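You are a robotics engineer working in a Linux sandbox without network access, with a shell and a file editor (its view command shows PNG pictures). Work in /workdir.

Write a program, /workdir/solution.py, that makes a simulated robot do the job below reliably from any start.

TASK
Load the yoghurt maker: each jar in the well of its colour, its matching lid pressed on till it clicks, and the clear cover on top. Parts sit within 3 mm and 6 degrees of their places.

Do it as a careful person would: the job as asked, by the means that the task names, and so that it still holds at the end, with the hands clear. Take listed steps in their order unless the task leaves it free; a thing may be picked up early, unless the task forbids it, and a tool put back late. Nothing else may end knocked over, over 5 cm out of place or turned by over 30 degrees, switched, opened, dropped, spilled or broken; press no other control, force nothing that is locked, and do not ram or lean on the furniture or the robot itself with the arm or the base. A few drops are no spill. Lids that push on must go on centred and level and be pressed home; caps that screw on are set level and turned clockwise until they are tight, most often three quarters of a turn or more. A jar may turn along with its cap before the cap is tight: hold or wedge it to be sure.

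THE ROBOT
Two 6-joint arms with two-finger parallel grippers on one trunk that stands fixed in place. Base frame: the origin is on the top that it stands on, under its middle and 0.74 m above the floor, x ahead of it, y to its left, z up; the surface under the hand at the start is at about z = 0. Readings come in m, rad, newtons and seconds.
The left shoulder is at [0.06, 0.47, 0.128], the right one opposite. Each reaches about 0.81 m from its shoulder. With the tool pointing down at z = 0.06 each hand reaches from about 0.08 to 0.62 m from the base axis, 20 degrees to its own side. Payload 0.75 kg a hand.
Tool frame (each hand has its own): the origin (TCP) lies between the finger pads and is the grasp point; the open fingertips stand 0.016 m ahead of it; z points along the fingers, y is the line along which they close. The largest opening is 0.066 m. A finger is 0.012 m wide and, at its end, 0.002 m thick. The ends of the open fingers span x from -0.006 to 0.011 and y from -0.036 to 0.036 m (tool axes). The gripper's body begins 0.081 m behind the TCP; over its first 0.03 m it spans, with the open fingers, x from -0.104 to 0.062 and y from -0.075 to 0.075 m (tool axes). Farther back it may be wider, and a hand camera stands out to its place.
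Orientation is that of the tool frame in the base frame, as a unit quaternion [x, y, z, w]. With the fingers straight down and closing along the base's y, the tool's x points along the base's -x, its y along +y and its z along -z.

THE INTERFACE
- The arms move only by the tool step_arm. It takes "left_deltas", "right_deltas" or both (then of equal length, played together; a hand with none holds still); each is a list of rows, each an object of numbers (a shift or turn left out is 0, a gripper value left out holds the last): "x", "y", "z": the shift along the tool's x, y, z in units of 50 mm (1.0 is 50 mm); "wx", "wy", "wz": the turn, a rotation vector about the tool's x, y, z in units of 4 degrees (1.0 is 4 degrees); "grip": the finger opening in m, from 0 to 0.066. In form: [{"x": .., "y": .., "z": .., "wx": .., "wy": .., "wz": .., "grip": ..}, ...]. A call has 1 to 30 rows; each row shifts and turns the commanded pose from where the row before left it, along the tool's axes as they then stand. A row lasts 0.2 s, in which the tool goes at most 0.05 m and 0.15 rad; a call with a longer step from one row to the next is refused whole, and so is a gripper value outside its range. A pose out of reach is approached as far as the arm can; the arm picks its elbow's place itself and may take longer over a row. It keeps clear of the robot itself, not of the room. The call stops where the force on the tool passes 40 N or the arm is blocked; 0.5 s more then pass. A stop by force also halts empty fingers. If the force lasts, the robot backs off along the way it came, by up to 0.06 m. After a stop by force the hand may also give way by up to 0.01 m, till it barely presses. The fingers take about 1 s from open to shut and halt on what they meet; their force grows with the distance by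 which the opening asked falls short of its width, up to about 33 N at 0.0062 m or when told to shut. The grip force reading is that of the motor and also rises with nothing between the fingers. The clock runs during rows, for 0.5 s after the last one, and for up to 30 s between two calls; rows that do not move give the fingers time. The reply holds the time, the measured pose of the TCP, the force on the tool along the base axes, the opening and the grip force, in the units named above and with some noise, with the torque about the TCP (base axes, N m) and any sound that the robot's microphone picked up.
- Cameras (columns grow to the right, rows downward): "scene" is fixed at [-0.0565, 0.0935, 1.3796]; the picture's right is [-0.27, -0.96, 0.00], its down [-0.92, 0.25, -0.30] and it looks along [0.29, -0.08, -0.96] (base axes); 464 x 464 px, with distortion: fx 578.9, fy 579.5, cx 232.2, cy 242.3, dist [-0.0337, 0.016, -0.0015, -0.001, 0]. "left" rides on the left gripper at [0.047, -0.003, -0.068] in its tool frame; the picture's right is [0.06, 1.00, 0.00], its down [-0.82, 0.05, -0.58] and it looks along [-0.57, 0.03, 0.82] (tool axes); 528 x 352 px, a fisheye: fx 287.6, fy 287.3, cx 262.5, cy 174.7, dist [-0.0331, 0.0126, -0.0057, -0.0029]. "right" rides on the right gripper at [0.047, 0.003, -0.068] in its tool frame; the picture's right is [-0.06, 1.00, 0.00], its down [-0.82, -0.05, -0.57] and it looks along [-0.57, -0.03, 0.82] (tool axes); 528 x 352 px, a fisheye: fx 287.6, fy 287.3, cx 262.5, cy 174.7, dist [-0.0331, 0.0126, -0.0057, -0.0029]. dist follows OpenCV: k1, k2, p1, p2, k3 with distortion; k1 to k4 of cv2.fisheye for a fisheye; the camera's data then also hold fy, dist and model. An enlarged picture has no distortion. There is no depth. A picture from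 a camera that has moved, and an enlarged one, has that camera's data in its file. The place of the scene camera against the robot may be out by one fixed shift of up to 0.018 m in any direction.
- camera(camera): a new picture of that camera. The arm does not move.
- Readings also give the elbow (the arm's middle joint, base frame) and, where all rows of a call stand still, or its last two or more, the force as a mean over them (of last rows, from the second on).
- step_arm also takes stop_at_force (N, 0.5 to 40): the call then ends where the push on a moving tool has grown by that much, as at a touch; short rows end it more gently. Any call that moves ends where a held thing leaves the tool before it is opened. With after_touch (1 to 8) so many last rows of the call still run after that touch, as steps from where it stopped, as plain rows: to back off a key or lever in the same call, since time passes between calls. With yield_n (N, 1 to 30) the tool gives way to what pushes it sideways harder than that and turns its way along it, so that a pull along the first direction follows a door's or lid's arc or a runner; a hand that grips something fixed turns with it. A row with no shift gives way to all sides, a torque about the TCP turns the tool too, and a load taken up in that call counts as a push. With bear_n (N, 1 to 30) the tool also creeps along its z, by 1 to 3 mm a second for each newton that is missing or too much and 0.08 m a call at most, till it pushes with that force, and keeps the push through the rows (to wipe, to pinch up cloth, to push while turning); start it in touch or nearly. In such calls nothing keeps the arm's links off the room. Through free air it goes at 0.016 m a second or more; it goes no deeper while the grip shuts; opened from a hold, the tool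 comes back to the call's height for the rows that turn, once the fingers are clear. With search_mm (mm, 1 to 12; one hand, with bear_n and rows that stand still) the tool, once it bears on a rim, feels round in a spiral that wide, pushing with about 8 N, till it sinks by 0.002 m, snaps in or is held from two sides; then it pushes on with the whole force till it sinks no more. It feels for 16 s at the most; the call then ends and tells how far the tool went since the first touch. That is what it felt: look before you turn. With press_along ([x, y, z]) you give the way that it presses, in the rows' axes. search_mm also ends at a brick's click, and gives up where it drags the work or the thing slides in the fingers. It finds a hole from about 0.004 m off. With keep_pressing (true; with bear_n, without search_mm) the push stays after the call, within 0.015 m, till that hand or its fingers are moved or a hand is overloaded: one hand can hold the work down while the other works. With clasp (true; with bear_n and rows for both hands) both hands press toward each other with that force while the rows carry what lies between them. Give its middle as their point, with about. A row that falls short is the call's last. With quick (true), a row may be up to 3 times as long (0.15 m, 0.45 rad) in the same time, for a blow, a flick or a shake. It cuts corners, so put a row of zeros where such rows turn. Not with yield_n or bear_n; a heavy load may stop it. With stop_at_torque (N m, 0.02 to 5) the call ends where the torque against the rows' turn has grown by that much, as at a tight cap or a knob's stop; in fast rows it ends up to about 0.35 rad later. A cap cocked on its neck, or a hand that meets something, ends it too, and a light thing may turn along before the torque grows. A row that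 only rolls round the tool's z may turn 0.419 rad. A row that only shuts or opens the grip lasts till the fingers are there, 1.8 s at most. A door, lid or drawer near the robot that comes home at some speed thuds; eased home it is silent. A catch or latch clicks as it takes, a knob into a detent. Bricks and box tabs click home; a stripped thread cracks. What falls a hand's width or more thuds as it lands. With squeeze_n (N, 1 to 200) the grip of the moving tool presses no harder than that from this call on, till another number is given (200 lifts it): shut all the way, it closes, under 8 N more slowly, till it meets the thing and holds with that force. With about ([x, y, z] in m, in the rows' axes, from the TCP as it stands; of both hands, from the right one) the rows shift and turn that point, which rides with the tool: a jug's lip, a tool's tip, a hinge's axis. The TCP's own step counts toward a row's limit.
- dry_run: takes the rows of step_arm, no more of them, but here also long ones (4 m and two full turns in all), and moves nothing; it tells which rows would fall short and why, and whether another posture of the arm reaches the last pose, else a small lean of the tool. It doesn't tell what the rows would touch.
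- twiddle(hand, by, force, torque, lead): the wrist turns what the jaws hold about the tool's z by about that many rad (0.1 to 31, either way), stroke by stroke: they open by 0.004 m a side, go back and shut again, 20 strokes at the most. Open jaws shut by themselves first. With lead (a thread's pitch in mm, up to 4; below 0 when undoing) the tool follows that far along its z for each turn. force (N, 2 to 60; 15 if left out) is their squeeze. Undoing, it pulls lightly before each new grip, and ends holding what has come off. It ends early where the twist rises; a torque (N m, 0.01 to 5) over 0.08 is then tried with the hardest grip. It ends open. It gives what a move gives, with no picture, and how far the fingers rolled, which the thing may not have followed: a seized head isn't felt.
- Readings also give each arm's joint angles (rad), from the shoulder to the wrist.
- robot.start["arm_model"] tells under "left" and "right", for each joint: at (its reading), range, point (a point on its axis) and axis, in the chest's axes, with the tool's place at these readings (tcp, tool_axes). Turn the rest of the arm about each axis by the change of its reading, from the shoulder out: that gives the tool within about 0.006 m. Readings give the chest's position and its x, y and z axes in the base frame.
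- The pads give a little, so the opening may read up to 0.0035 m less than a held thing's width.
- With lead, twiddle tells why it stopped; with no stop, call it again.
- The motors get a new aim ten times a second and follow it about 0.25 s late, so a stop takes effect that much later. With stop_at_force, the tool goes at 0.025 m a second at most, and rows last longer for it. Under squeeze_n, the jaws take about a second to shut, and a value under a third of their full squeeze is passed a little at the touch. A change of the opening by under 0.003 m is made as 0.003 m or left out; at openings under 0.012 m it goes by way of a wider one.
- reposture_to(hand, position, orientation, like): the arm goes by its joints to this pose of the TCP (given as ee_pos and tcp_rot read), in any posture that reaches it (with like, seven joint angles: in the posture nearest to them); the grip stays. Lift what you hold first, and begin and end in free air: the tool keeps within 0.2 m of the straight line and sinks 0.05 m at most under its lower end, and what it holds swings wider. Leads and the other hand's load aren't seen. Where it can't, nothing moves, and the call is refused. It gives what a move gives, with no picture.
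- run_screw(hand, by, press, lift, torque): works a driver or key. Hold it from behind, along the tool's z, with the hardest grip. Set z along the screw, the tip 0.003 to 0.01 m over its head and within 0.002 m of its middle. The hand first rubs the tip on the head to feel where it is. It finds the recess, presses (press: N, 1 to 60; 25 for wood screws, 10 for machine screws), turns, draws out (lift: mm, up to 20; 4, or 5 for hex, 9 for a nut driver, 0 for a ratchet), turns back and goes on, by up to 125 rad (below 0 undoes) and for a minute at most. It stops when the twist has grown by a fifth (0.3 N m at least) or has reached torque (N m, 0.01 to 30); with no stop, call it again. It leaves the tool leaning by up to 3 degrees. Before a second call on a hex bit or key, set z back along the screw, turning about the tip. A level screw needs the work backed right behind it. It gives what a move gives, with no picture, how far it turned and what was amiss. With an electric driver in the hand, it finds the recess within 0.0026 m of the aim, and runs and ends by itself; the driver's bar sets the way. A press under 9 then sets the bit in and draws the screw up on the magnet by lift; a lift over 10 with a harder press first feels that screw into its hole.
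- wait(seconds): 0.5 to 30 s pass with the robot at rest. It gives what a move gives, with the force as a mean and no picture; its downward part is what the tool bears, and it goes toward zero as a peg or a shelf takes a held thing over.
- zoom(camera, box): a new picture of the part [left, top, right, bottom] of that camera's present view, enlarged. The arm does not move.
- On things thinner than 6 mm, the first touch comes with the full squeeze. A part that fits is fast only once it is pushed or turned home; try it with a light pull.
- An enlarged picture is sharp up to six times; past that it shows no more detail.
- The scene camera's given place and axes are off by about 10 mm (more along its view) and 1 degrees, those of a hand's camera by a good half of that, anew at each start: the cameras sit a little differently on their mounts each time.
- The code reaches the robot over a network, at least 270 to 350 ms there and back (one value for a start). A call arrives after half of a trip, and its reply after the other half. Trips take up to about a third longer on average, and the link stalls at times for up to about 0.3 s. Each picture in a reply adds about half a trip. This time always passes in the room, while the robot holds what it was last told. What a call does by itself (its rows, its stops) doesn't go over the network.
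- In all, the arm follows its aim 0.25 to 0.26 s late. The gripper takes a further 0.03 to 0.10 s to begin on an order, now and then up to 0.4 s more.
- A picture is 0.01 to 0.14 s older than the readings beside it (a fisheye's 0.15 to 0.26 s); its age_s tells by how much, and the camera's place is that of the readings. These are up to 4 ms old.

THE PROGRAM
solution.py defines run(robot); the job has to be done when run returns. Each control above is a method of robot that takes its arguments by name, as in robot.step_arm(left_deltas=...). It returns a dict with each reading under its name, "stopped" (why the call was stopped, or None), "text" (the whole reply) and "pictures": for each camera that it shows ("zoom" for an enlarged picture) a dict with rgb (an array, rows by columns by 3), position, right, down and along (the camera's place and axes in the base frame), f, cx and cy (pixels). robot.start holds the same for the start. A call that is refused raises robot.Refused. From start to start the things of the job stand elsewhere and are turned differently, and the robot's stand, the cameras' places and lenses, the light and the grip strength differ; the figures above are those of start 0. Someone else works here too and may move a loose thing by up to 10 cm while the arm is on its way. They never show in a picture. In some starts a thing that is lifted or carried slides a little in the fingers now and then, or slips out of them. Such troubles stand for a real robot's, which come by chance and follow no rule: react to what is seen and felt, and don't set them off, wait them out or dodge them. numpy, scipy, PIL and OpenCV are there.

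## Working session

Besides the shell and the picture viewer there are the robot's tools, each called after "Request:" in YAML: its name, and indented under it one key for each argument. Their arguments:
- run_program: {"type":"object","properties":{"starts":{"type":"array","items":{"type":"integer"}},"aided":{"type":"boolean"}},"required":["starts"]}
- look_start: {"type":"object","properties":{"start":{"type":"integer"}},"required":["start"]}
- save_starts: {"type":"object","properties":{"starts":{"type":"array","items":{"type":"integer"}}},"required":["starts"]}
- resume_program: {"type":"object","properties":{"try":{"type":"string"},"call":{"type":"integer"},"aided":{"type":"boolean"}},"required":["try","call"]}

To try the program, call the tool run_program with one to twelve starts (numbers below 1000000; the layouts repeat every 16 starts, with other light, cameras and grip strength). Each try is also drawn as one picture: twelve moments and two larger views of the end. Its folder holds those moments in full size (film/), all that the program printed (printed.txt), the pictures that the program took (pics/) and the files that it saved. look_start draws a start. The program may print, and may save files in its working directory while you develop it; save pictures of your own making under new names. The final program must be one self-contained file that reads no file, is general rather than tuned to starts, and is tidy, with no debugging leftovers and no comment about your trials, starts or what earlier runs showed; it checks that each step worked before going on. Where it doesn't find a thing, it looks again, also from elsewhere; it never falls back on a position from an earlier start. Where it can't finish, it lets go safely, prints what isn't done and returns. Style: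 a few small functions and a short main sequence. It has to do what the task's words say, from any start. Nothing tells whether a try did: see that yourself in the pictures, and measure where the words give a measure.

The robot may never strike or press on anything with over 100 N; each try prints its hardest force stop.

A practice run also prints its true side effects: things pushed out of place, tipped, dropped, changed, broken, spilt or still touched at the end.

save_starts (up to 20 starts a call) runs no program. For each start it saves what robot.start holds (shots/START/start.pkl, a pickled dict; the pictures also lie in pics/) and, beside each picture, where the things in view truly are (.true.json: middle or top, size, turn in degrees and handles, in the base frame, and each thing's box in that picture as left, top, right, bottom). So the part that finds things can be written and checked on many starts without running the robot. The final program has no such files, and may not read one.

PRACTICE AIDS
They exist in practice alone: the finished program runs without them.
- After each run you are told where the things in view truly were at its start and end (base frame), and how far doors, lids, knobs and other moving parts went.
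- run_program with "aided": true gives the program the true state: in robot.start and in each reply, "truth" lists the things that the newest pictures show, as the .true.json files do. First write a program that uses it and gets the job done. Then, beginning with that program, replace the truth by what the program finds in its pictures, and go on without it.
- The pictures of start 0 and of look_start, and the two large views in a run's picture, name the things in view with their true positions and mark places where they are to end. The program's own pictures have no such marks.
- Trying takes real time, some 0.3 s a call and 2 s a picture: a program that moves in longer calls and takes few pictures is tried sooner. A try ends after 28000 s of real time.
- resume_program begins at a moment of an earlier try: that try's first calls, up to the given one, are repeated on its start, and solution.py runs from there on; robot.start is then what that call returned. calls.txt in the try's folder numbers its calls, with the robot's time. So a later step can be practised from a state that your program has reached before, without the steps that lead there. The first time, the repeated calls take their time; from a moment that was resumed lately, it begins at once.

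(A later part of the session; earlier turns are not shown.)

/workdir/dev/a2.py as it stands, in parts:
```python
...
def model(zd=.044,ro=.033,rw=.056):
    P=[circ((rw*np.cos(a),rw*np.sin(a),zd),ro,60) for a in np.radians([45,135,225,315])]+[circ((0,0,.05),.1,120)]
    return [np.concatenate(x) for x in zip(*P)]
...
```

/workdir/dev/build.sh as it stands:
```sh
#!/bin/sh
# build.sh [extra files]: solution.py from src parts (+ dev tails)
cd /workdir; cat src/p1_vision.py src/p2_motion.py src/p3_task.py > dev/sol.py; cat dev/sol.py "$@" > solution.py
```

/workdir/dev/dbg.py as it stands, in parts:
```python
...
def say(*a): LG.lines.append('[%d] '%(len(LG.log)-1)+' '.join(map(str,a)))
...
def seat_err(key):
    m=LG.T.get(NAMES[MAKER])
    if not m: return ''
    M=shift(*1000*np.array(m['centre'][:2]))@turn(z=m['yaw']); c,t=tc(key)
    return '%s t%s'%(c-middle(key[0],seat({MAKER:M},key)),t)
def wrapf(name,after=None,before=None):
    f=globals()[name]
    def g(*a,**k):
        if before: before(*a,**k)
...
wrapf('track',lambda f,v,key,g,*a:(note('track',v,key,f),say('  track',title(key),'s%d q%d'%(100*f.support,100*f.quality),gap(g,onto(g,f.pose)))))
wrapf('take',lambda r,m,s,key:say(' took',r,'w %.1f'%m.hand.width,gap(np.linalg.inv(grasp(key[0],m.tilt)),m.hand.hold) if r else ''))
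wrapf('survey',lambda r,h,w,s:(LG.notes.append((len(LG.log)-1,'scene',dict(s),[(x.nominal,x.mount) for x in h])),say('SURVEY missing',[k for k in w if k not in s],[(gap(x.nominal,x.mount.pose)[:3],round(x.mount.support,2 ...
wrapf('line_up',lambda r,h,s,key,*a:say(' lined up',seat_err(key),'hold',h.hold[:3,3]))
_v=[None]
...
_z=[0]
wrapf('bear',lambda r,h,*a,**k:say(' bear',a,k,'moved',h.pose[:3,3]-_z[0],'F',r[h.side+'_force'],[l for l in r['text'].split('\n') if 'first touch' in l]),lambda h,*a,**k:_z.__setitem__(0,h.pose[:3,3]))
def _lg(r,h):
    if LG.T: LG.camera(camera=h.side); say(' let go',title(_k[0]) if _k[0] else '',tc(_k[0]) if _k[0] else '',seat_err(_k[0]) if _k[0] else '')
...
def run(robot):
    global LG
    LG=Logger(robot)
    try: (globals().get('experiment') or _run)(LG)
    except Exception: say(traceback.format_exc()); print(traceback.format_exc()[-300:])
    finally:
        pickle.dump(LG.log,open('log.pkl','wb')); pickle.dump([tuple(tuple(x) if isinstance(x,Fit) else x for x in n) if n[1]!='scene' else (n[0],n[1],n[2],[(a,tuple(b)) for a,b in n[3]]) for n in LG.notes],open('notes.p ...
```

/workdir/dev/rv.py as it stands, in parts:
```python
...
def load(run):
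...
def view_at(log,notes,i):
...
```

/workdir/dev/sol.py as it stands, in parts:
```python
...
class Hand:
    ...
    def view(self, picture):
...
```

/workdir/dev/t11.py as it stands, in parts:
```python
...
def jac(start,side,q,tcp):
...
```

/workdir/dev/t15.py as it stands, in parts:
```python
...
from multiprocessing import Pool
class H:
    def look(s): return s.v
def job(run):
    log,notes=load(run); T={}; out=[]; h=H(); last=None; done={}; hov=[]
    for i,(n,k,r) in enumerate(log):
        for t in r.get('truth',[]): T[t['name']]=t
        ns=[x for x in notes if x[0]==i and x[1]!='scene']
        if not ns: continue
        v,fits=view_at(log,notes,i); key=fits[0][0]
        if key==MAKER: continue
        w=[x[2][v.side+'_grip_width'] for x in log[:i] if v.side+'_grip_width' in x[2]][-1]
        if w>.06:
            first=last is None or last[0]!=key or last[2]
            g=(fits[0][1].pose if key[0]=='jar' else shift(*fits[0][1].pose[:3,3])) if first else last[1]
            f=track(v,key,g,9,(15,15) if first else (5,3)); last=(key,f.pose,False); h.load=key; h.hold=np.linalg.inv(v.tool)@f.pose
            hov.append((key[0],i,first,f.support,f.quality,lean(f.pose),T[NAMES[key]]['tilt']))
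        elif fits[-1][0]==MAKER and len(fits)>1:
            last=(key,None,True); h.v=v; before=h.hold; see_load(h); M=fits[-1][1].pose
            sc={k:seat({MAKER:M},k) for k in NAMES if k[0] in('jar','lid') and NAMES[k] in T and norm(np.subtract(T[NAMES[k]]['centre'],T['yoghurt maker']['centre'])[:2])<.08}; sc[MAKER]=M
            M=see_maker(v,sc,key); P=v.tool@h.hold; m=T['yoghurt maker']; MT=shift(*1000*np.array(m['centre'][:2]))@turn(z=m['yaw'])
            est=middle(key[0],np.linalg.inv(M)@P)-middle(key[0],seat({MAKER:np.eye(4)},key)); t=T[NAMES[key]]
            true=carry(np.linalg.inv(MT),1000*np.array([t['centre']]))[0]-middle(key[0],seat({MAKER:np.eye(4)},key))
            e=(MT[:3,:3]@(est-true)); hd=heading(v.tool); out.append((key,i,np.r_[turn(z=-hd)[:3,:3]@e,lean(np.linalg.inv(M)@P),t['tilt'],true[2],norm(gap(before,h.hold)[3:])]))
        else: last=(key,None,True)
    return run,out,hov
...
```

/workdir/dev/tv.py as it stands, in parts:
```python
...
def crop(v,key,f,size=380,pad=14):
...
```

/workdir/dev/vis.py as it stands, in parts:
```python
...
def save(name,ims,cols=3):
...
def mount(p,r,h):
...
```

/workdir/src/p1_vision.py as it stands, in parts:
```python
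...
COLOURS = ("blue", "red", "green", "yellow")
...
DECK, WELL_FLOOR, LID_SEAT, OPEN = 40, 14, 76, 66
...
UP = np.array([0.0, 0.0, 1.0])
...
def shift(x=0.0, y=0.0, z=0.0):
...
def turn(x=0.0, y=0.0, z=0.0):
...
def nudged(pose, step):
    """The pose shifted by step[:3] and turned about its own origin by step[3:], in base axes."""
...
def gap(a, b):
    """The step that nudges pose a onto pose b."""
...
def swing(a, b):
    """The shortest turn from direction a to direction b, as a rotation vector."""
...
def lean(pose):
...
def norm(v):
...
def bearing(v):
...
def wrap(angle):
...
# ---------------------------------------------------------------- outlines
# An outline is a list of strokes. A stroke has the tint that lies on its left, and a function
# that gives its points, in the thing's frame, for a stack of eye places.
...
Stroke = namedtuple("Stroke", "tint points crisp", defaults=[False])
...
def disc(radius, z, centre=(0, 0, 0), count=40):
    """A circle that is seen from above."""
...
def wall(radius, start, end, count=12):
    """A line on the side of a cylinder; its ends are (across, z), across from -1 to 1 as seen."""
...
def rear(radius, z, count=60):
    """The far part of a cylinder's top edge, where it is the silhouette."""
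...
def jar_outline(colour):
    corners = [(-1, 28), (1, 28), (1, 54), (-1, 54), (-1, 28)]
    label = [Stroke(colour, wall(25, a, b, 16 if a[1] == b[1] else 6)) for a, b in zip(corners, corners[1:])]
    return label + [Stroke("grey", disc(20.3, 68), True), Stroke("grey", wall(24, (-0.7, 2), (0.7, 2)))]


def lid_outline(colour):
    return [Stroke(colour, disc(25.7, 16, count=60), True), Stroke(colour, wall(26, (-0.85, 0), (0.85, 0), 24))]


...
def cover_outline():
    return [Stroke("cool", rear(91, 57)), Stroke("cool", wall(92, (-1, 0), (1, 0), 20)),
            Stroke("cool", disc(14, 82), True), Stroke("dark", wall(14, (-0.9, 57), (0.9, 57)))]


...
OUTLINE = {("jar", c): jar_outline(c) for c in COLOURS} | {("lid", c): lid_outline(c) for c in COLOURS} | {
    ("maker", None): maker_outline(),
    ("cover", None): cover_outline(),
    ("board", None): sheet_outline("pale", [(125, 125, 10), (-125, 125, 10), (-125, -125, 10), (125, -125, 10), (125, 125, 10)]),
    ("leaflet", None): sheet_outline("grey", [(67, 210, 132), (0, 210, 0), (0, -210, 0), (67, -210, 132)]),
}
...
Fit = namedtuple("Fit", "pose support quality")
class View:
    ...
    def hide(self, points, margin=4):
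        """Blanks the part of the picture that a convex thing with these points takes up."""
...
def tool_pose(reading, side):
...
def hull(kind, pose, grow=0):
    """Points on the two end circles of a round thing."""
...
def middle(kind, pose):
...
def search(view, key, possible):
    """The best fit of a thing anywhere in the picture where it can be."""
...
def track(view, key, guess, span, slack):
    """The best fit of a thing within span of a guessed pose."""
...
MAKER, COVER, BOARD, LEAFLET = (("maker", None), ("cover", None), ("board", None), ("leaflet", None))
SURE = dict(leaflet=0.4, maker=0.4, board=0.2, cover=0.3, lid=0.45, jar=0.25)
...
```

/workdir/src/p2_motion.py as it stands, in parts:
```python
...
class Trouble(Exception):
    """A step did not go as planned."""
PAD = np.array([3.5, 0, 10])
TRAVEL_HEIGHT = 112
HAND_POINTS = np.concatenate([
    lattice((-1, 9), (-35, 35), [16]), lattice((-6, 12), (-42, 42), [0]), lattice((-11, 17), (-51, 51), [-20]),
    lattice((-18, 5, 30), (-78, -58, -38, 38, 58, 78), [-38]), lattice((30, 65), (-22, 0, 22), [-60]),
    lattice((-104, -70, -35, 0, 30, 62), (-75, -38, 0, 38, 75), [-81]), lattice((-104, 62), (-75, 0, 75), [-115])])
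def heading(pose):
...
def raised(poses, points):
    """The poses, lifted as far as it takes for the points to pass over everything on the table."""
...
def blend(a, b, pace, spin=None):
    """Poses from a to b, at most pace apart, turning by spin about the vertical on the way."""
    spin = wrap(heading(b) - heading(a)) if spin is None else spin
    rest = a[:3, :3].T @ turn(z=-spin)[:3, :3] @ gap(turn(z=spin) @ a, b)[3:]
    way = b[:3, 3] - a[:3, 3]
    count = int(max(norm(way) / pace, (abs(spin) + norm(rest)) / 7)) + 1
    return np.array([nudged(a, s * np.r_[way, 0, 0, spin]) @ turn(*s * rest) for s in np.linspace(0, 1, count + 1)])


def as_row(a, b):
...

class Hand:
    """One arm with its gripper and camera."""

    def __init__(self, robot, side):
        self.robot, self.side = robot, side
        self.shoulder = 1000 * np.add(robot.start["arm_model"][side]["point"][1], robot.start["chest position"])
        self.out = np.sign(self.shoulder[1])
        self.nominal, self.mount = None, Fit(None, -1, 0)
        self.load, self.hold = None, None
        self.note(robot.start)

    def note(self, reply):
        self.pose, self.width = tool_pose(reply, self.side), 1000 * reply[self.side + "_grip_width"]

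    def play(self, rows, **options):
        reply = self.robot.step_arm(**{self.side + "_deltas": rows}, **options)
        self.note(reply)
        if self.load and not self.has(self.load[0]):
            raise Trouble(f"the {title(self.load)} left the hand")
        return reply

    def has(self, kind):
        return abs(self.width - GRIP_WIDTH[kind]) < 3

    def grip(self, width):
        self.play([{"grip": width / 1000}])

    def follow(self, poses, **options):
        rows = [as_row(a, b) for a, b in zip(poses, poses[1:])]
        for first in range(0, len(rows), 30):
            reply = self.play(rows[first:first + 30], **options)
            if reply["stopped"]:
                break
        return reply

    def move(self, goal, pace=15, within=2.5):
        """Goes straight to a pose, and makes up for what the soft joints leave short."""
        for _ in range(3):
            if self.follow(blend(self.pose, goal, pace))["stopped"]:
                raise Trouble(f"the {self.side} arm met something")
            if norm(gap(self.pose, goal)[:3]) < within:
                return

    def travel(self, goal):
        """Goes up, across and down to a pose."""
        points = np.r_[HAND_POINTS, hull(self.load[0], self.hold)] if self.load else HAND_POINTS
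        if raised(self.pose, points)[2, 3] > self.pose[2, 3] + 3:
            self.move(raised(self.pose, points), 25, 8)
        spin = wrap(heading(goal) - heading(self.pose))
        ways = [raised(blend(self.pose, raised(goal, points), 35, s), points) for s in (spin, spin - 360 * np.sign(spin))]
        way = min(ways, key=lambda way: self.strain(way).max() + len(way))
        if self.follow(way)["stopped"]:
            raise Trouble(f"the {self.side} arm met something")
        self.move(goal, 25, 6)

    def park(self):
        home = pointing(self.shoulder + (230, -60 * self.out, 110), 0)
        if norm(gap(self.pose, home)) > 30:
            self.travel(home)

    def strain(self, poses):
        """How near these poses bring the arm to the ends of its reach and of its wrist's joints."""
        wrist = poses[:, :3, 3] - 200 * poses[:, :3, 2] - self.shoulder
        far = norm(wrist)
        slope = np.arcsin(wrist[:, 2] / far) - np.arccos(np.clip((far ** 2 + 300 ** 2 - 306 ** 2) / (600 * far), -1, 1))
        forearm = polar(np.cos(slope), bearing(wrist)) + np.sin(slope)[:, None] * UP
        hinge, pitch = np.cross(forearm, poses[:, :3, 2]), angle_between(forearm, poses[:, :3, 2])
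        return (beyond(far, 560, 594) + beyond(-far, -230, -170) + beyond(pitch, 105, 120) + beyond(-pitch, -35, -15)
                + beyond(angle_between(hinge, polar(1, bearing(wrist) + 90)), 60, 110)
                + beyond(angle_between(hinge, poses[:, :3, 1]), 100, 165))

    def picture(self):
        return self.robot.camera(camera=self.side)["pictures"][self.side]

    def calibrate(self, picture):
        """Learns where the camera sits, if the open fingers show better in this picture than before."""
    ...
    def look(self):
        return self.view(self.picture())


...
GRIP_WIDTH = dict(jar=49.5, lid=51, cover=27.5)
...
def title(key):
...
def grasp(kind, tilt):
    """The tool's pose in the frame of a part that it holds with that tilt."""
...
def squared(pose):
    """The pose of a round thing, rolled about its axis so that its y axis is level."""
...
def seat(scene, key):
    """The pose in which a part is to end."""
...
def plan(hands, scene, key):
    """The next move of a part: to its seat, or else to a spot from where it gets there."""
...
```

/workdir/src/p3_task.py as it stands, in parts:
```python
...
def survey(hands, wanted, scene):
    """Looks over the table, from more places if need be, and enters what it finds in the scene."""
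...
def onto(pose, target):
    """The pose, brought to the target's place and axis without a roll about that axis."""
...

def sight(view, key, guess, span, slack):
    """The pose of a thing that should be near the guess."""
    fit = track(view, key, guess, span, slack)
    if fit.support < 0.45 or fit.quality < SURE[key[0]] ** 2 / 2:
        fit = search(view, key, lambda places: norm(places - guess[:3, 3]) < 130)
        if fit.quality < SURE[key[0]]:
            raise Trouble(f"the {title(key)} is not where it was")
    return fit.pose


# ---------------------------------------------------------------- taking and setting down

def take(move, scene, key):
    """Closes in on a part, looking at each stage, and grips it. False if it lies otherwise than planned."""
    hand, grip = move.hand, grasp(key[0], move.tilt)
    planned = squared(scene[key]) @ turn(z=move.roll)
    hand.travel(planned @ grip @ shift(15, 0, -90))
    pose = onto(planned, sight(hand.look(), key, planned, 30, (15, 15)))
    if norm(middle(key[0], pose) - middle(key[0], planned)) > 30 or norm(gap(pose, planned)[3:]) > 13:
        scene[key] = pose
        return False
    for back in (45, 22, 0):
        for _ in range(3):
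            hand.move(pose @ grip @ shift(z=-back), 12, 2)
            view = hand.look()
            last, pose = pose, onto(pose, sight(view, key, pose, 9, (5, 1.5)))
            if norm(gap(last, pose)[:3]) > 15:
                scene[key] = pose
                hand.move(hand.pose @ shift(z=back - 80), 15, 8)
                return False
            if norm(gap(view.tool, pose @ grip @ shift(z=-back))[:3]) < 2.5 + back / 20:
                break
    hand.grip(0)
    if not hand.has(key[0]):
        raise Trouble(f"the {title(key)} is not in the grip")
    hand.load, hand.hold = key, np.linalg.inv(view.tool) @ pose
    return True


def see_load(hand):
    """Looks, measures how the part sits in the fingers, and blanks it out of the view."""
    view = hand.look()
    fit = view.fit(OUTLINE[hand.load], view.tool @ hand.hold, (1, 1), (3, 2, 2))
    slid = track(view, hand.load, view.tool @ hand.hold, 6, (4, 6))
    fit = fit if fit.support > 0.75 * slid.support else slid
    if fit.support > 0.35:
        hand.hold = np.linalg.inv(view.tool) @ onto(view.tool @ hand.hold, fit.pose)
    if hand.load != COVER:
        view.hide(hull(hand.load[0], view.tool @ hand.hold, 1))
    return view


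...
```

```bash
cd /workdir && python - <<'E'
s=open('src/p1_vision.py').read()
s=s.replace('''    return label + [Stroke("grey", disc(20.3, 68), True), Stroke("grey", wall(24, (-0.7, 2), (0.7, 2)))]''','''    return [Stroke("grey", disc(20.3, 68), True), Stroke("grey", wall(24, (-0.7, 2), (0.7, 2)))] + label''')
s=s.replace('''    return [Stroke("cool", rear(91, 57)), Stroke("cool", wall(92, (-1, 0), (1, 0), 20)),
            Stroke("cool", disc(14, 82), True), Stroke("dark", wall(14, (-0.9, 57), (0.9, 57)))]''','''    return [Stroke("cool", disc(14, 82), True), Stroke("dark", wall(14, (-0.9, 57), (0.9, 57))),
            Stroke("cool", rear(91, 57)), Stroke("cool", wall(92, (-1, 0), (1, 0), 20))]''')
s=s.replace("# An outline is a list of strokes. A stroke","# An outline is a list of strokes, a part's top first. A stroke")
open('src/p1_vision.py','w').write(s)
s=open('src/p3_task.py').read()
a=s.index("    fit = view.fit(OUTLINE[hand.load], view.tool @ hand.hold, (1, 1)"); b=s.index("    if hand.load != COVER:")
s=s[:a]+'''    held = view.tool @ hand.hold
    top = view.fit(OUTLINE[hand.load][:1], held, (5, 0.1))
    if afresh or top.support < 0.45 or norm(gap(held, top.pose)[:3]) > 1.5:
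        fit = track(view, hand.load, held, 9, (4, 6))
        if fit.support > 0.35:
            hand.hold = np.linalg.inv(view.tool) @ onto(held, fit.pose)
'''+s[b:]
s=s.replace("def see_load(hand):","def see_load(hand, afresh=False):")
open('src/p3_task.py','w').write(s)
s=open('dev/t15.py').read()
s=s.replace("last=(key,None,True); h.v=v; before=h.hold; see_load(h);","fresh=not last[2]; last=(key,None,True); h.v=v; before=h.hold; see_load(h,fresh);")
s=s.replace("class H:","exec(os.environ.get('X',''))\nclass H:")
open('dev/t15.py','w').write(s)
E
dev/build.sh dev/dbg.py
for p in "25.7,0" "25.7,1" "26,1" "26,1.6" "25.7,1.6"; do echo $p; X="r,z=$p
for c in COLOURS: OUTLINE['lid',c]=[Stroke(c,disc(r,16,count=60),True),Stroke(c,wall(26,(-.85,z),(.85,z),24))]" python dev/t15.py 011_start6 011_start2 | tail -2; done;  python dev/t15.py 011_start6 011_start2 011_start21 010_start6 | head -2
```

```text
25.7,0
lid 13 mean [-0.5  0.3 -0.7] sd [0.4 0.2 0.7] tilt err rms 2.5 hold change [0.  1.1 2.6]
  hover support [70.4 75.9 86.2] quality [26.5 34.  52.4] tilt err first [1.4 2.8 3.8] later [2.  2.4 2.6]
25.7,1
lid 13 mean [-0.8  0.1 -0.7] sd [0.7 0.3 1.1] tilt err rms 2.7 hold change [0.  2.6 4.6]
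  hover support [64.4 70.3 83.9] quality [19.1 30.  51.3] tilt err first [2.1 2.8 3.4] later [2.5 2.9 3.5]
26,1
lid 13 mean [-0.8  0.1 -0.7] sd [0.8 0.4 1.3] tilt err rms 3.5 hold change [0.  4.2 5.1]
  hover support [55.2 65.6 78. ] quality [28.4 30.6 47.5] tilt err first [2.3 3.2 3.7] later [2.4 3.5 4.5]
26,1.6
lid 13 mean [-0.1  0.2 -2.1] sd [1.5 0.4 1.1] tilt err rms 2.7 hold change [0.  2.5 5.1]
  hover support [65.9 66.9 75.9] quality [18.1 31.  53.4] tilt err first [2.5 3.  3.1] later [2.3 3.8 4.9]
25.7,1.6
lid 13 mean [-1.1  0.1 -0.8] sd [0.9 0.3 1.4] tilt err rms 3.4 hold change [0.  2.6 3.5]
  hover support [58.8 66.  80.5] quality [17.1 31.3 52.3] tilt err first [2.1 2.9 3.3] later [2.1 3.1 3.2]
jar 25 mean [-1.   0.4 -1. ] sd [0.6 0.7 0.6] tilt err rms 1.0 hold change [0.  0.  1.8]
  hover support [51.5 61.6 70.7] quality [ 2.4 13.3 28.1] tilt err first [1.6 3.5 8.7] later [1.4 2.7 8.6]
```

```bash
cd /workdir && for p in "25.7,-.6,26" "25.3,0,26" "25.3,-.6,26" "25.0,0,26" "25.7,-1.2,26" "26,-1,26"; do echo $p; X="r,z,R=$p
for c in COLOURS: OUTLINE['lid',c]=[Stroke(c,disc(r,16,count=60),True),Stroke(c,wall(R,(-.85,z),(.85,z),24))]" python dev/t15.py 011_start6 011_start2 | tail -2; done
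cat > dev/t16.py <<'E'
import sys; sys.path.insert(0,'/workdir/dev')
from rv import *
ims=[]
for run,I in (('011_start6',(204,235,247)),('011_start2',(396,340,375))):
    log,notes=load(run)
    for i in I:
        v,fits=view_at(log,notes,i); key,f=fits[0]; f=track(v,key,f.pose,6,(5,6)); ims.append(crop(v,key,f,500))
vis.save('x',ims,3)
E
python dev/t16.py
```

```text
25.7,-.6,26
lid 13 mean [-0.2  0.4 -1.1] sd [0.4 0.2 0.7] tilt err rms 2.0 hold change [0.  0.9 2.3]
  hover support [74.4 77.2 87.4] quality [30.  35.7 52.8] tilt err first [1.2 2.9 4.3] later [1.8 2.1 2.8]
25.3,0,26
lid 13 mean [-0.5  0.3 -0.6] sd [0.5 0.2 0.6] tilt err rms 1.4 hold change [0.  1.  1.4]
  hover support [77.1 84.2 88.5] quality [34.  37.3 54.4] tilt err first [0.7 3.  5.2] later [1.  2.4 4.5]
25.3,-.6,26
lid 13 mean [-0.1  0.4 -1.1] sd [0.6 0.2 0.6] tilt err rms 1.0 hold change [0.  0.8 0.9]
  hover support [75.  84.1 89.7] quality [33.8 38.  53.8] tilt err first [0.8 3.2 5.5] later [0.8 2.3 4.7]
25.0,0,26
lid 13 mean [-0.6  0.3 -0.6] sd [0.5 0.2 0.6] tilt err rms 0.6 hold change [0.  0.5 1.1]
  hover support [77.4 83.5 89.7] quality [33.8 37.9 55.4] tilt err first [1.  4.  6.5] later [0.8 2.8 5.6]
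25.7,-1.2,26
lid 13 mean [ 0.2  0.4 -1.5] sd [0.6 0.2 0.6] tilt err rms 1.6 hold change [0.  0.9 1.9]
  hover support [72.3 84.1 88.5] quality [33.7 35.9 53.2] tilt err first [1.  2.6 4.1] later [1.4 2.1 3.1]
26,-1,26
lid 13 mean [ 0.1  0.3 -1.4] sd [0.5 0.3 0.7] tilt err rms 2.5 hold change [0.  0.8 3. ]
  hover support [73.2 74.2 83.9] quality [24.  33.2 52.9] tilt err first [1.5 2.8 3.6] later [2.1 2.6 2.8]
```

View /workdir/pics/x.png

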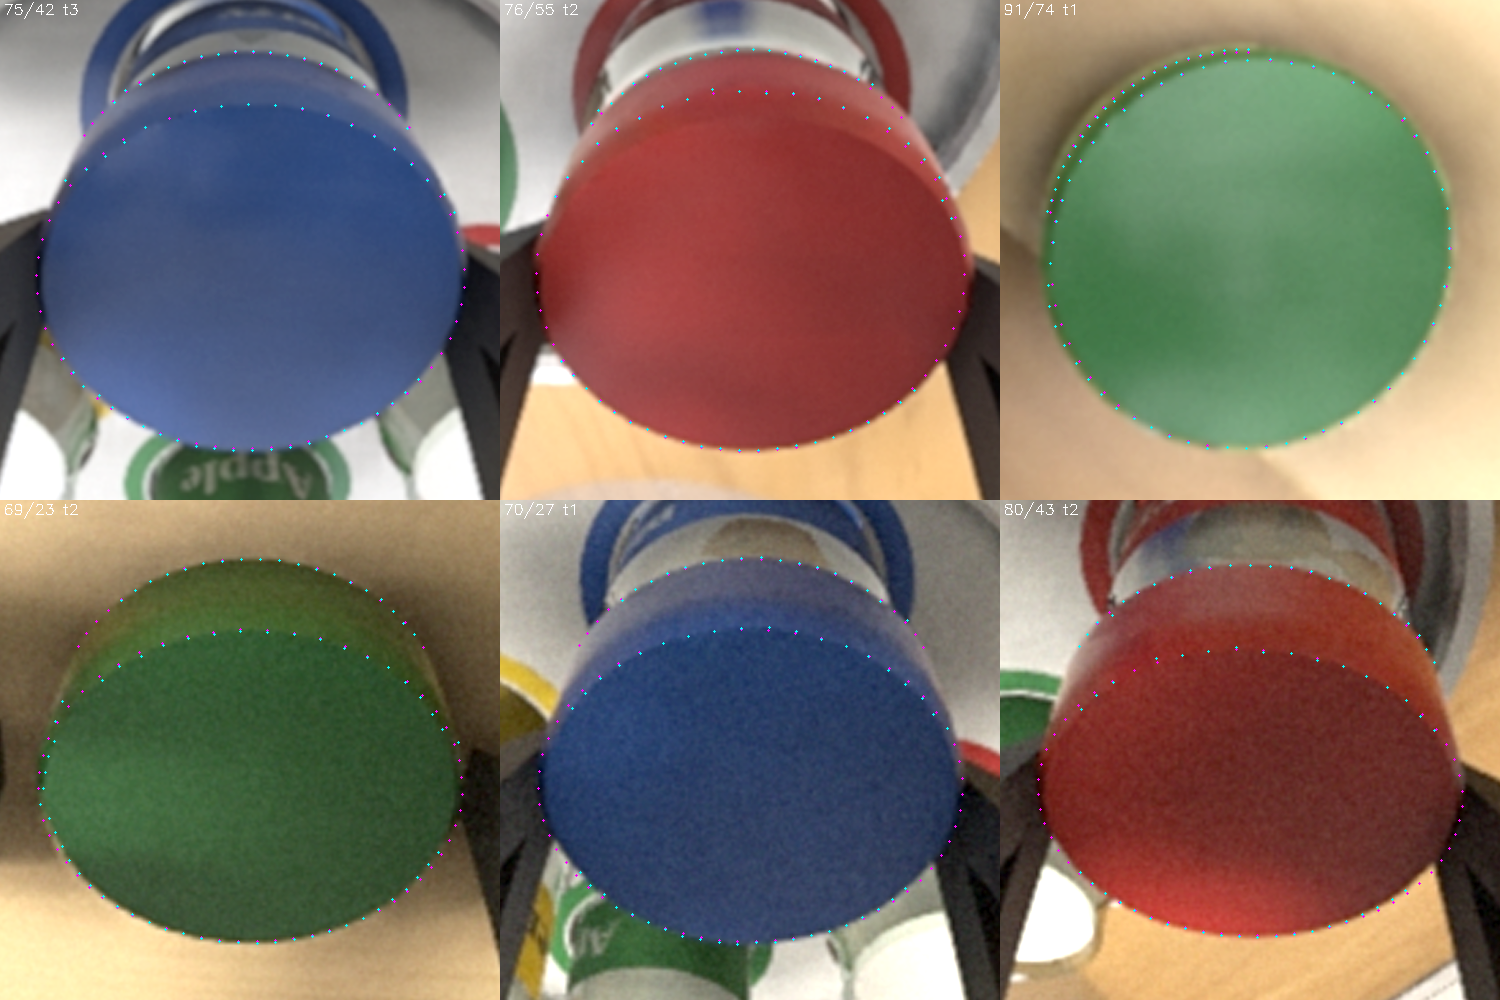

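```bash
cd /workdir && python - <<'E'
s=open('src/p1_vision.py').read()
s=s.replace("disc(25.7, 16, count=60)","disc(25.1, 16, count=60)")
open('src/p1_vision.py','w').write(s)

s=open('src/p2_motion.py').read()
a=s.index("class Hand:"); b=s.index("    def park(self):")
s=s[:a]+'''class Hand:
    """One arm with its gripper and camera."""

    def __init__(self, robot, side):
        self.robot, self.side = robot, side
        self.model, self.chest = robot.start["arm_model"][side], 1000 * np.array(robot.start["chest position"])
        self.shoulder = self.chest + 1000 * np.array(self.model["point"][1])
        self.out = np.sign(self.shoulder[1])
        self.nominal, self.mount = None, Fit(None, -1, 0)
        self.load, self.hold = None, None
        self.lag = 0 * STICTION
        self.note(robot.start)

    def note(self, reply):
        self.pose, self.width = tool_pose(reply, self.side), 1000 * reply[self.side + "_grip_width"]
        link, columns = shift(*self.chest), []
        for at, point, axis, angle in zip(*(np.array(self.model[k]) for k in ("at", "point", "axis")), reply[self.side + "_joint angles"]):
            link = link @ shift(*1000 * point) @ turn(*np.degrees(angle - at) * axis)
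            spin = link[:3, :3] @ axis
            columns.append(np.r_[np.cross(np.radians(spin), self.pose[:3, 3] - link[:3, 3]), spin])
            link = link @ shift(*-1000 * point)
        self.jacobian = np.transpose(columns)

    def play(self, rows, **options):
        reply = self.robot.step_arm(**{self.side + "_deltas": rows}, **options)
        self.note(reply)
        if self.load and not self.has(self.load[0]):
            raise Trouble(f"the {title(self.load)} left the hand")
        return reply

    def has(self, kind):
        return abs(self.width - GRIP_WIDTH[kind]) < 3

    def grip(self, width):
        self.play([{"grip": width / 1000}])

    def joint_step(self, a, b):
        return np.linalg.pinv(self.jacobian) @ gap(a, b)

    def follow(self, poses):
        """Goes through the poses, and keeps count of how far each joint trails its command."""
        rows = [as_row(a, b) for a, b in zip(poses, poses[1:])] + [{}]
        for first in range(0, len(rows), 30):
            if self.play(rows[first:first + 30])["stopped"]:
                self.lag = 0 * STICTION
                raise Trouble(f"the {self.side} arm met something")
        for a, b in zip(poses, poses[1:]):
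            self.lag = np.clip(self.lag + self.joint_step(a, b), -STICTION, STICTION)

    def move(self, goal, pace=12):
        """Goes straight to a pose, leading each joint by what it takes to get it going."""
        need = self.joint_step(self.pose, goal)
        lead = self.jacobian @ np.where(abs(need) > 0.1, np.sign(need) * STICTION - self.lag, 0)
        self.follow([self.pose] + [nudged(pose, lead) for pose in blend(self.pose, goal, pace)[1:]])

    def travel(self, goal):
        """Goes up, across and down to a pose."""
        points = np.r_[HAND_POINTS, hull(self.load[0], self.hold)] if self.load else HAND_POINTS
        for _ in range(2):
            if raised(self.pose, points)[2, 3] > self.pose[2, 3] + 6:
                self.move(raised(self.pose, points), 20)
        spin = wrap(heading(goal) - heading(self.pose))
        ways = [raised(blend(self.pose, raised(goal, points), 35, s), points) for s in (spin, spin - 360 * np.sign(spin))]
        self.follow([self.pose, *min(ways, key=lambda way: self.strain(way).max() + len(way))[1:]])
        if norm(gap(self.pose, goal)) > 8:
            self.move(goal, 25)

'''+s[b:]
s=s.replace('''        return self.view(self.picture())
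''','''        view = self.view(self.picture())
        self.pose = view.tool
        return view
''')
s=s.replace("TRAVEL_HEIGHT = 112\n","TRAVEL_HEIGHT = 112\nSTICTION = np.array([0.12, 0.75, 0, 0.46, 0.17, 0.17, 0.17])\n")
s=s.replace("(abs(spin) + norm(rest)) / 7)) + 1","(abs(spin) + norm(rest)) / 6)) + 1")
s=s.replace("lid=9.5","lid=10.5")
open('src/p2_motion.py','w').write(s)

s=open('src/p3_task.py').read()
a=s.index("def sight(");
s=s[:a]+'''def sight(view, key, guess, span, slack):
    """The pose of a thing that should be near the guess."""
    fit = track(view, key, guess, span, slack)
    if fit.support < 0.42 or fit.quality < SURE[key[0]] * span / 200:
        fit = search(view, key, lambda places: norm(places - guess[:3, 3]) < 130)
        if fit.quality < SURE[key[0]]:
            raise Trouble(f"the {title(key)} is not where it was")
    return fit.pose


# ---------------------------------------------------------------- taking and setting down

def take(move, scene, key):
    """Closes in on a part, looking at each stage, and grips it. False if it lies otherwise than planned."""
    hand, grip = move.hand, grasp(key[0], move.tilt)
    planned = squared(scene[key]) @ turn(z=move.roll)
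    hand.travel(planned @ grip @ shift(25, 0, -90))
    pose = onto(planned, sight(hand.look(), key, planned, 30, (15, 15)))
    if norm(middle(key[0], pose) - middle(key[0], planned)) > 30 or norm(gap(pose, planned)[3:]) > 13:
        scene[key] = pose
        return False
    for back in (45, 18, 0):
        for _ in range(3):
            hand.move(pose @ grip @ shift(z=-back))
            last, pose = pose, onto(pose, sight(hand.look(), key, pose, 9, (5, 2)))
            if norm(gap(last, pose)[:3]) > 15:
                scene[key] = pose
                hand.move(hand.pose @ shift(z=back - 80))
                return False
            off = (np.linalg.inv(hand.pose) @ pose @ grip)[:3, 3] - back * UP
            if norm(off * (1, 1, 0.8)) < 2.5 + back / 12:
                break
    hand.hold = np.linalg.inv(hand.pose) @ pose
    hand.grip(0)
    if not hand.has(key[0]):
        raise Trouble(f"the {title(key)} is not in the grip")
    hand.load = key
    see_load(hand, afresh=True)
    return True


def see_load(hand, afresh=False):
    """Looks, measures how the part sits in the fingers if it has slid, and blanks it out of the view."""
    view = hand.look()
    held = hand.pose @ hand.hold
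    top = view.fit(OUTLINE[hand.load][:1], held, (5, 0.1))
    if afresh or top.support < 0.45 or norm(gap(held, top.pose)[:3]) > 1.5:
        fit = track(view, hand.load, held, 9, (4, 6))
        if fit.support > 0.35:
            hand.hold = np.linalg.inv(hand.pose) @ onto(held, fit.pose)
    if hand.load != COVER:
        view.hide(hull(hand.load[0], hand.pose @ hand.hold, 1))
    return view


def steer(hand, target):
    """The tool pose that brings the part in the hand to a target."""
    return onto(hand.pose @ hand.hold, target) @ np.linalg.inv(hand.hold)


def bring(move, key):
    """Carries the part to above its target."""
    hand = move.hand
    tool = move.target @ turn(z=move.target_roll) @ np.linalg.inv(hand.hold)
    hand.travel(raised(tool, np.r_[HAND_POINTS, hull(key[0], hand.hold)]))


def bear(hand, force, seconds):
    """Sinks straight down till it presses with that force."""
    hand.play([{}] * int(seconds * 5), bear_n=force, press_along=[float(v) for v in -hand.pose[2, :3]])


def let_go(hand):
    hand.load = None
    hand.grip(min(OPEN, hand.width + 13))
    hand.move(hand.pose @ shift(z=-50))
    hand.grip(OPEN)


def set_down(move, scene, key):
    hand = move.hand
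    bring(move, key)
    see_load(hand)
    hand.move(shift(z=20) @ steer(hand, move.target), 20)
    bear(hand, 3, 2.6)
    scene[key] = hand.pose @ hand.hold
    let_go(hand)


# ---------------------------------------------------------------- seating

ENTRY = dict(jar=26, lid=10, cover=10)


def see_maker(view, scene, key):
    maker = sight(view, MAKER, scene[MAKER], 24, (10, 4))
    for other, pose in scene.items():
        if other[1] and other != key and norm(gap(pose, scene[MAKER])[:2]) < 80:
            view.hide(hull(other[0], seat({MAKER: maker}, other)), 2)
    return view.fit(OUTLINE[MAKER], maker, (5, 3), (3, 2, 2)).pose


def over_seat(hand, scene):
    """Looks, and tells the pose of the part in the hand relative to its seat."""
    scene[MAKER] = see_maker(see_load(hand), scene, hand.load)
    return np.linalg.inv(seat(scene, hand.load)) @ hand.pose @ hand.hold


def lower(hand, scene, height, pace):
    """Brings the part level to a height over its seat; the maker's axis shows the true vertical."""
    step = gap(hand.pose, steer(hand, seat(scene, hand.load) @ shift(z=height)))
    step[:3] = turn(*swing(scene[MAKER][:3, 2], UP))[:3, :3] @ step[:3]
    goal = nudged(hand.pose, step)
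    hand.move(goal, pace)
    return goal


def line_up(hand, scene, height):
    """Lowers the part in stages, looking at it and its seat, till it is centred and level at a height."""
    for look in range(12):
        place = over_seat(hand, scene)
        if norm(place[:2, 3]) < 1 + look / 10 and lean(place) < 1.5 + look / 10 and -2 < place[2, 3] - height < 4:
            return
        lower(hand, scene, height + max(0, place[2, 3] - height - 15) / 3, 12)
    raise Trouble(f"the {title(hand.load)} does not line up")


def enter(hand, scene):
    """Starts the part into its seat with a light push; if it catches on the rim, lifts it and aims anew."""
    kind = hand.load[0]
    for _ in range(5):
        line_up(hand, scene, ENTRY[kind] + 3)
        goal = lower(hand, scene, ENTRY[kind] - 8, 3)
        place = over_seat(hand, scene)
        if place[2, 3] < ENTRY[kind] - 4.5 or kind == "lid" and norm(place[:2, 3]) < 1.5 and lean(place) < 3:
            return
        hand.move(shift(*gap(goal, hand.pose)[:3] + 3 * UP) @ hand.pose)
    raise Trouble(f"the {title(hand.load)} does not go in")


def press(hand, force):
    """Pushes straight down till the force has grown by that much, and eases off; tells if it clicked."""
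    start = hand.pose
    reply = hand.play([as_row(start, shift(z=-4) @ start)] * 20, stop_at_force=force)
    if not reply["stopped"]:
        hand.move(shift(z=hand.pose[2, 3] - start[2, 3] + 80) @ hand.pose)
    return "snap" in str(reply.get("heard"))


def fit_part(move, scene, key):
    hand = move.hand
    bring(move, key)
    enter(hand, scene)
    if key[0] == "lid":
        if not any(press(hand, force) for force in (20, 28)):
            over_seat(hand, scene)
            raise Trouble(f"the {title(key)} does not click")
    else:
        lower(hand, scene, 2, 4)
        bear(hand, 4, 1.4)
    over_seat(hand, scene)
    let_go(hand)
    scene[key] = seat(scene, key)


def install(hands, scene, key):
    for _ in range(8):
        move = plan(hands, scene, key)
        for hand in hands:
            if hand is not move.hand:
                hand.park()
        if take(move, scene, key):
            if move.final:
                return fit_part(move, scene, key)
            set_down(move, scene, key)
    raise Trouble(f"the {title(key)} does not get to its seat")


def run(robot):
    hands, scene = [Hand(robot, side) for side in ("left", "right")], {}
    survey(hands, list(OUTLINE), scene)
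    for key in [(kind, colour) for kind in ("jar", "lid") for colour in COLOURS] + [COVER]:
        install(hands, scene, key)
    for hand in hands:
        hand.park()
'''
open('src/p3_task.py','w').write(s)

s=open('dev/dbg.py').read()
a=s.index("wrapf('line_up'"); b=s.index("_z=[0]")
s=s[:a]+'''wrapf('over_seat',lambda r,h,s:(LG.notes.append((len(LG.log)-1,'over',h.load,Fit(h.pose@h.hold,0,0),h.pose@h.mount.pose,h.pose)),say('   off',s[MAKER][:3,:3]@r[:3,3] if 0 else turn(z=bearing(s[MAKER][:3,0]))[:3,:3]@r[:3,3],'t%.1f'%lean(r),'true',seat_err(h.load),'Fz',LG.last[h.side+'_force'][2])))
wrapf('enter',lambda r,h,s:say(' entered'))
wrapf('press',lambda r,h,f:say(' press',f,r,'F',LG.last[h.side+'_force'],seat_err(h.load)))
'''+s[b:]
s=s.replace("'F',r[h.side+'_force'],[l for l in r['text'].split('\\n') if 'first touch' in l])","'F',LG.last[h.side+'_force'])")
s=s.replace("""wrapf('take',""","""wrapf('see_maker',lambda r,v,s,k:note('maker',v,MAKER,Fit(r,0,0)))\nwrapf('take',""")
s=s.replace("print(traceback.format_exc()[-300:])","print(traceback.format_exc()[-120:])")
open('dev/dbg.py','w').write(s)
E
dev/build.sh dev/dbg.py; python - <<'E'
import sys; sys.path.insert(0,'/workdir/dev')
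from t11 import *
class R: start=vis.load('011_start6')[0][2]
h=Hand(R,'left'); J=jac(R.start,'left',R.start['left_joint angles'],h.pose[:3,3]); print(h.jacobian[:3]*57.3); print(J[:3])
E
```

```text
[[ -20.9  198.5    0.  -102.2  -16.9 -199.6   -0.2]
 [-231.3  -17.7    0.     9.1 -188.    18.     0. ]
 [  -0.  -232.3   -0.  -281.6    0.2    2.1    0. ]]
[[ -20.9  198.5 -102.2  -16.9 -199.6   -0.2]
 [-231.3  -17.7    9.1 -188.    18.     0. ]
 [  -0.  -232.2 -281.6    0.2    2.1    0. ]]
```

Request:
run_program:
  starts: [6,2,21]
  aided: true

```text
start 6: the program ran to its end; ended at 389 s after 264 calls; force stops 0; side effects: yog cover is still touched; picture: runs/012_start6/film.png
truly, at the start (base frame, m): yoghurt maker middle [0.286, 0.021, 0.025], turned -90.0 degrees; cherry yoghurt jar middle [0.468, 0.27, 0.046], turned 130.0 degrees; blueberry yoghurt jar middle [0.411, 0.382, 0.046], turned 87.0 degrees; lemon yoghurt jar middle [0.344, 0.367, 0.046], turned -90.0 degrees; apple yoghurt jar middle [0.369, 0.29, 0.046], turned 75.0 degrees; clear cover middle [0.254, -0.258, 0.041], turned -102.0 degrees; red jar lid middle [0.357, 0.212, 0.018], turned 107.0 degrees; blue jar lid middle [0.247, 0.178, 0.018], turned -101.0 degrees; yellow jar lid middle [0.261, 0.367, 0.018], turned 90.0 degrees; green jar lid middle [0.24, 0.284, 0.018], turned -46.0 degrees; yoghurt board middle [0.344, 0.284, 0.005], turned -90.0 degrees; light switch rocker middle [0.735, 0.5, 0.353], turned to -7.0 degrees (shut -7.0, open 7.0)
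truly, at the end (base frame, m): yoghurt maker middle [0.286, 0.021, 0.025], turned -90.0 degrees; cherry yoghurt jar middle [0.325, -0.017, 0.05], turned 20.0 degrees; blueberry yoghurt jar middle [0.326, 0.059, 0.05], turned -77.0 degrees; lemon yoghurt jar middle [0.246, 0.062, 0.05], turned -141.0 degrees; apple yoghurt jar middle [0.247, -0.017, 0.05], turned 124.0 degrees; clear cover middle [0.286, 0.003, 0.159], turned -12.0 degrees; red jar lid middle [0.325, -0.017, 0.084], turned -36.0 degrees; blue jar lid middle [0.326, 0.059, 0.084], turned -141.0 degrees; yellow jar lid middle [0.246, 0.062, 0.084], turned 39.0 degrees; green jar lid middle [0.247, -0.017, 0.084], turned 134.0 degrees; yoghurt board middle [0.344, 0.284, 0.005], turned -90.0 degrees; yoghurt leaflet middle [0.589, -0.035, 0.133], turned -89.0 degrees
truly, parts that move: light switch rocker turns from -7 (shut) to 7 (open) degrees: -7 at the start, -7 to -7 on the way, -7 at the end
, in sight
    raise Trouble(f"the {title(key)} is not where it was")
<run_path>.Trouble: the maker is not where it was

start 2: the program ran to its end; ended at 601 s after 390 calls; force stops 0; side effects: yog cover is still touched; picture: runs/012_start2/film.png
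truly, at the start (base frame, m): yoghurt maker middle [0.187, -0.111, 0.025], turned -9.0 degrees; cherry yoghurt jar middle [0.217, 0.079, 0.046], turned 150.0 degrees; blueberry yoghurt jar middle [0.337, 0.366, 0.025], turned -5.0 degrees; lemon yoghurt jar middle [0.222, 0.301, 0.046], turned 89.0 degrees; apple yoghurt jar middle [0.322, 0.076, 0.046], turned 139.0 degrees; clear cover middle [0.249, -0.382, 0.041], turned 165.0 degrees; red jar lid middle [0.239, 0.19, 0.018], turned -129.0 degrees; blue jar lid middle [0.118, 0.106, 0.018], turned 65.0 degrees; yellow jar lid middle [0.119, 0.302, 0.015], turned -154.0 degrees; green jar lid middle [0.154, 0.188, 0.018], turned 89.0 degrees; light switch rocker middle [0.635, 0.4, 0.353], turned to -7.0 degrees (shut -7.0, open 7.0); yoghurt board middle [0.237, 0.186, 0.005], turned -91.0 degrees; yoghurt leaflet middle [0.51, -0.138, 0.133], turned -88.0 degrees
truly, at the end (base frame, m): yoghurt maker middle [0.187, -0.111, 0.025], turned -9.0 degrees; cherry yoghurt jar middle [0.232, -0.079, 0.05], turned -116.0 degrees; blueberry yoghurt jar middle [0.155, -0.067, 0.05], turned 125.0 degrees; lemon yoghurt jar middle [0.142, -0.146, 0.05], turned -28.0 degrees; apple yoghurt jar middle [0.22, -0.157, 0.05], turned 80.0 degrees; clear cover middle [0.19, -0.115, 0.162], turned 156.0 degrees; red jar lid middle [0.232, -0.079, 0.084], turned 175.0 degrees; blue jar lid middle [0.155, -0.067, 0.084], turned 81.0 degrees; yellow jar lid middle [0.142, -0.146, 0.084], turned -41.0 degrees; green jar lid middle [0.22, -0.157, 0.084], turned 133.0 degrees; yoghurt leaflet middle [0.51, -0.138, 0.133], turned -88.0 degrees; yoghurt board middle [0.237, 0.186, 0.005], turned -91.0 degrees; light switch rocker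 middle [0.635, 0.4, 0.353], turned to -7.0 degrees (shut -7.0, open 7.0)
truly, parts that move: light switch rocker turns from -7 (shut) to 7 (open) degrees: -7 at the start, -7 to -7 on the way, -7 at the end
, in sight
    raise Trouble(f"the {title(key)} is not where it was")
<run_path>.Trouble: the maker is not where it was

start 21: the program ran to its end; ended at 268 s after 169 calls; force stops 0; side effects: none; picture: runs/012_start21/film.png
truly, at the start (base frame, m): yoghurt maker middle [0.292, -0.085, 0.025], turned -93.0 degrees; cherry yoghurt jar middle [0.503, 0.055, 0.04], turned 71.0 degrees; blueberry yoghurt jar middle [0.433, 0.299, 0.046], turned -144.0 degrees; lemon yoghurt jar middle [0.345, 0.258, 0.046], turned -90.0 degrees; apple yoghurt jar middle [0.443, 0.143, 0.046], turned -96.0 degrees; clear cover middle [0.348, -0.413, 0.041], turned 41.0 degrees; red jar lid middle [0.341, 0.192, 0.018], turned 88.0 degrees; blue jar lid middle [0.243, 0.087, 0.018], turned 31.0 degrees; yellow jar lid middle [0.259, 0.286, 0.018], turned -10.0 degrees; green jar lid middle [0.269, 0.167, 0.018], turned -103.0 degrees; yoghurt board middle [0.345, 0.175, 0.005], turned -90.0 degrees; yoghurt leaflet middle [0.616, -0.085, 0.133], turned -90.0 degrees
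truly, at the end (base frame, m): yoghurt maker middle [0.292, -0.085, 0.025], turned -93.0 degrees; cherry yoghurt jar middle [0.33, -0.127, 0.05], turned 65.0 degrees; blueberry yoghurt jar middle [0.335, -0.048, 0.05], turned -114.0 degrees; lemon yoghurt jar middle [0.345, 0.258, 0.046], turned -90.0 degrees; apple yoghurt jar middle [0.443, 0.143, 0.046], turned -96.0 degrees; clear cover middle [0.348, -0.413, 0.041], turned 41.0 degrees; red jar lid middle [0.341, 0.192, 0.018], turned 88.0 degrees; blue jar lid middle [0.243, 0.087, 0.018], turned 31.0 degrees; yellow jar lid middle [0.259, 0.286, 0.018], turned -10.0 degrees; green jar lid middle [0.269, 0.167, 0.018], turned -103.0 degrees; yoghurt board middle [0.345, 0.175, 0.005], turned -90.0 degrees; yoghurt leaflet middle [0.616, -0.085, 0.133], turned -90.0 degrees; light switch rocker middle [0.735, 0.4, 0.353], turned to -7.0 degrees (shut -7.0, open 7.0)
truly, parts that move: light switch rocker turns from -7 (shut) to 7 (open) degrees: -7 at the start, -7 to -7 on the way, -7 at the end
 sight
    raise Trouble(f"the {title(key)} is not where it was")
<run_path>.Trouble: the green jar is not where it was
```

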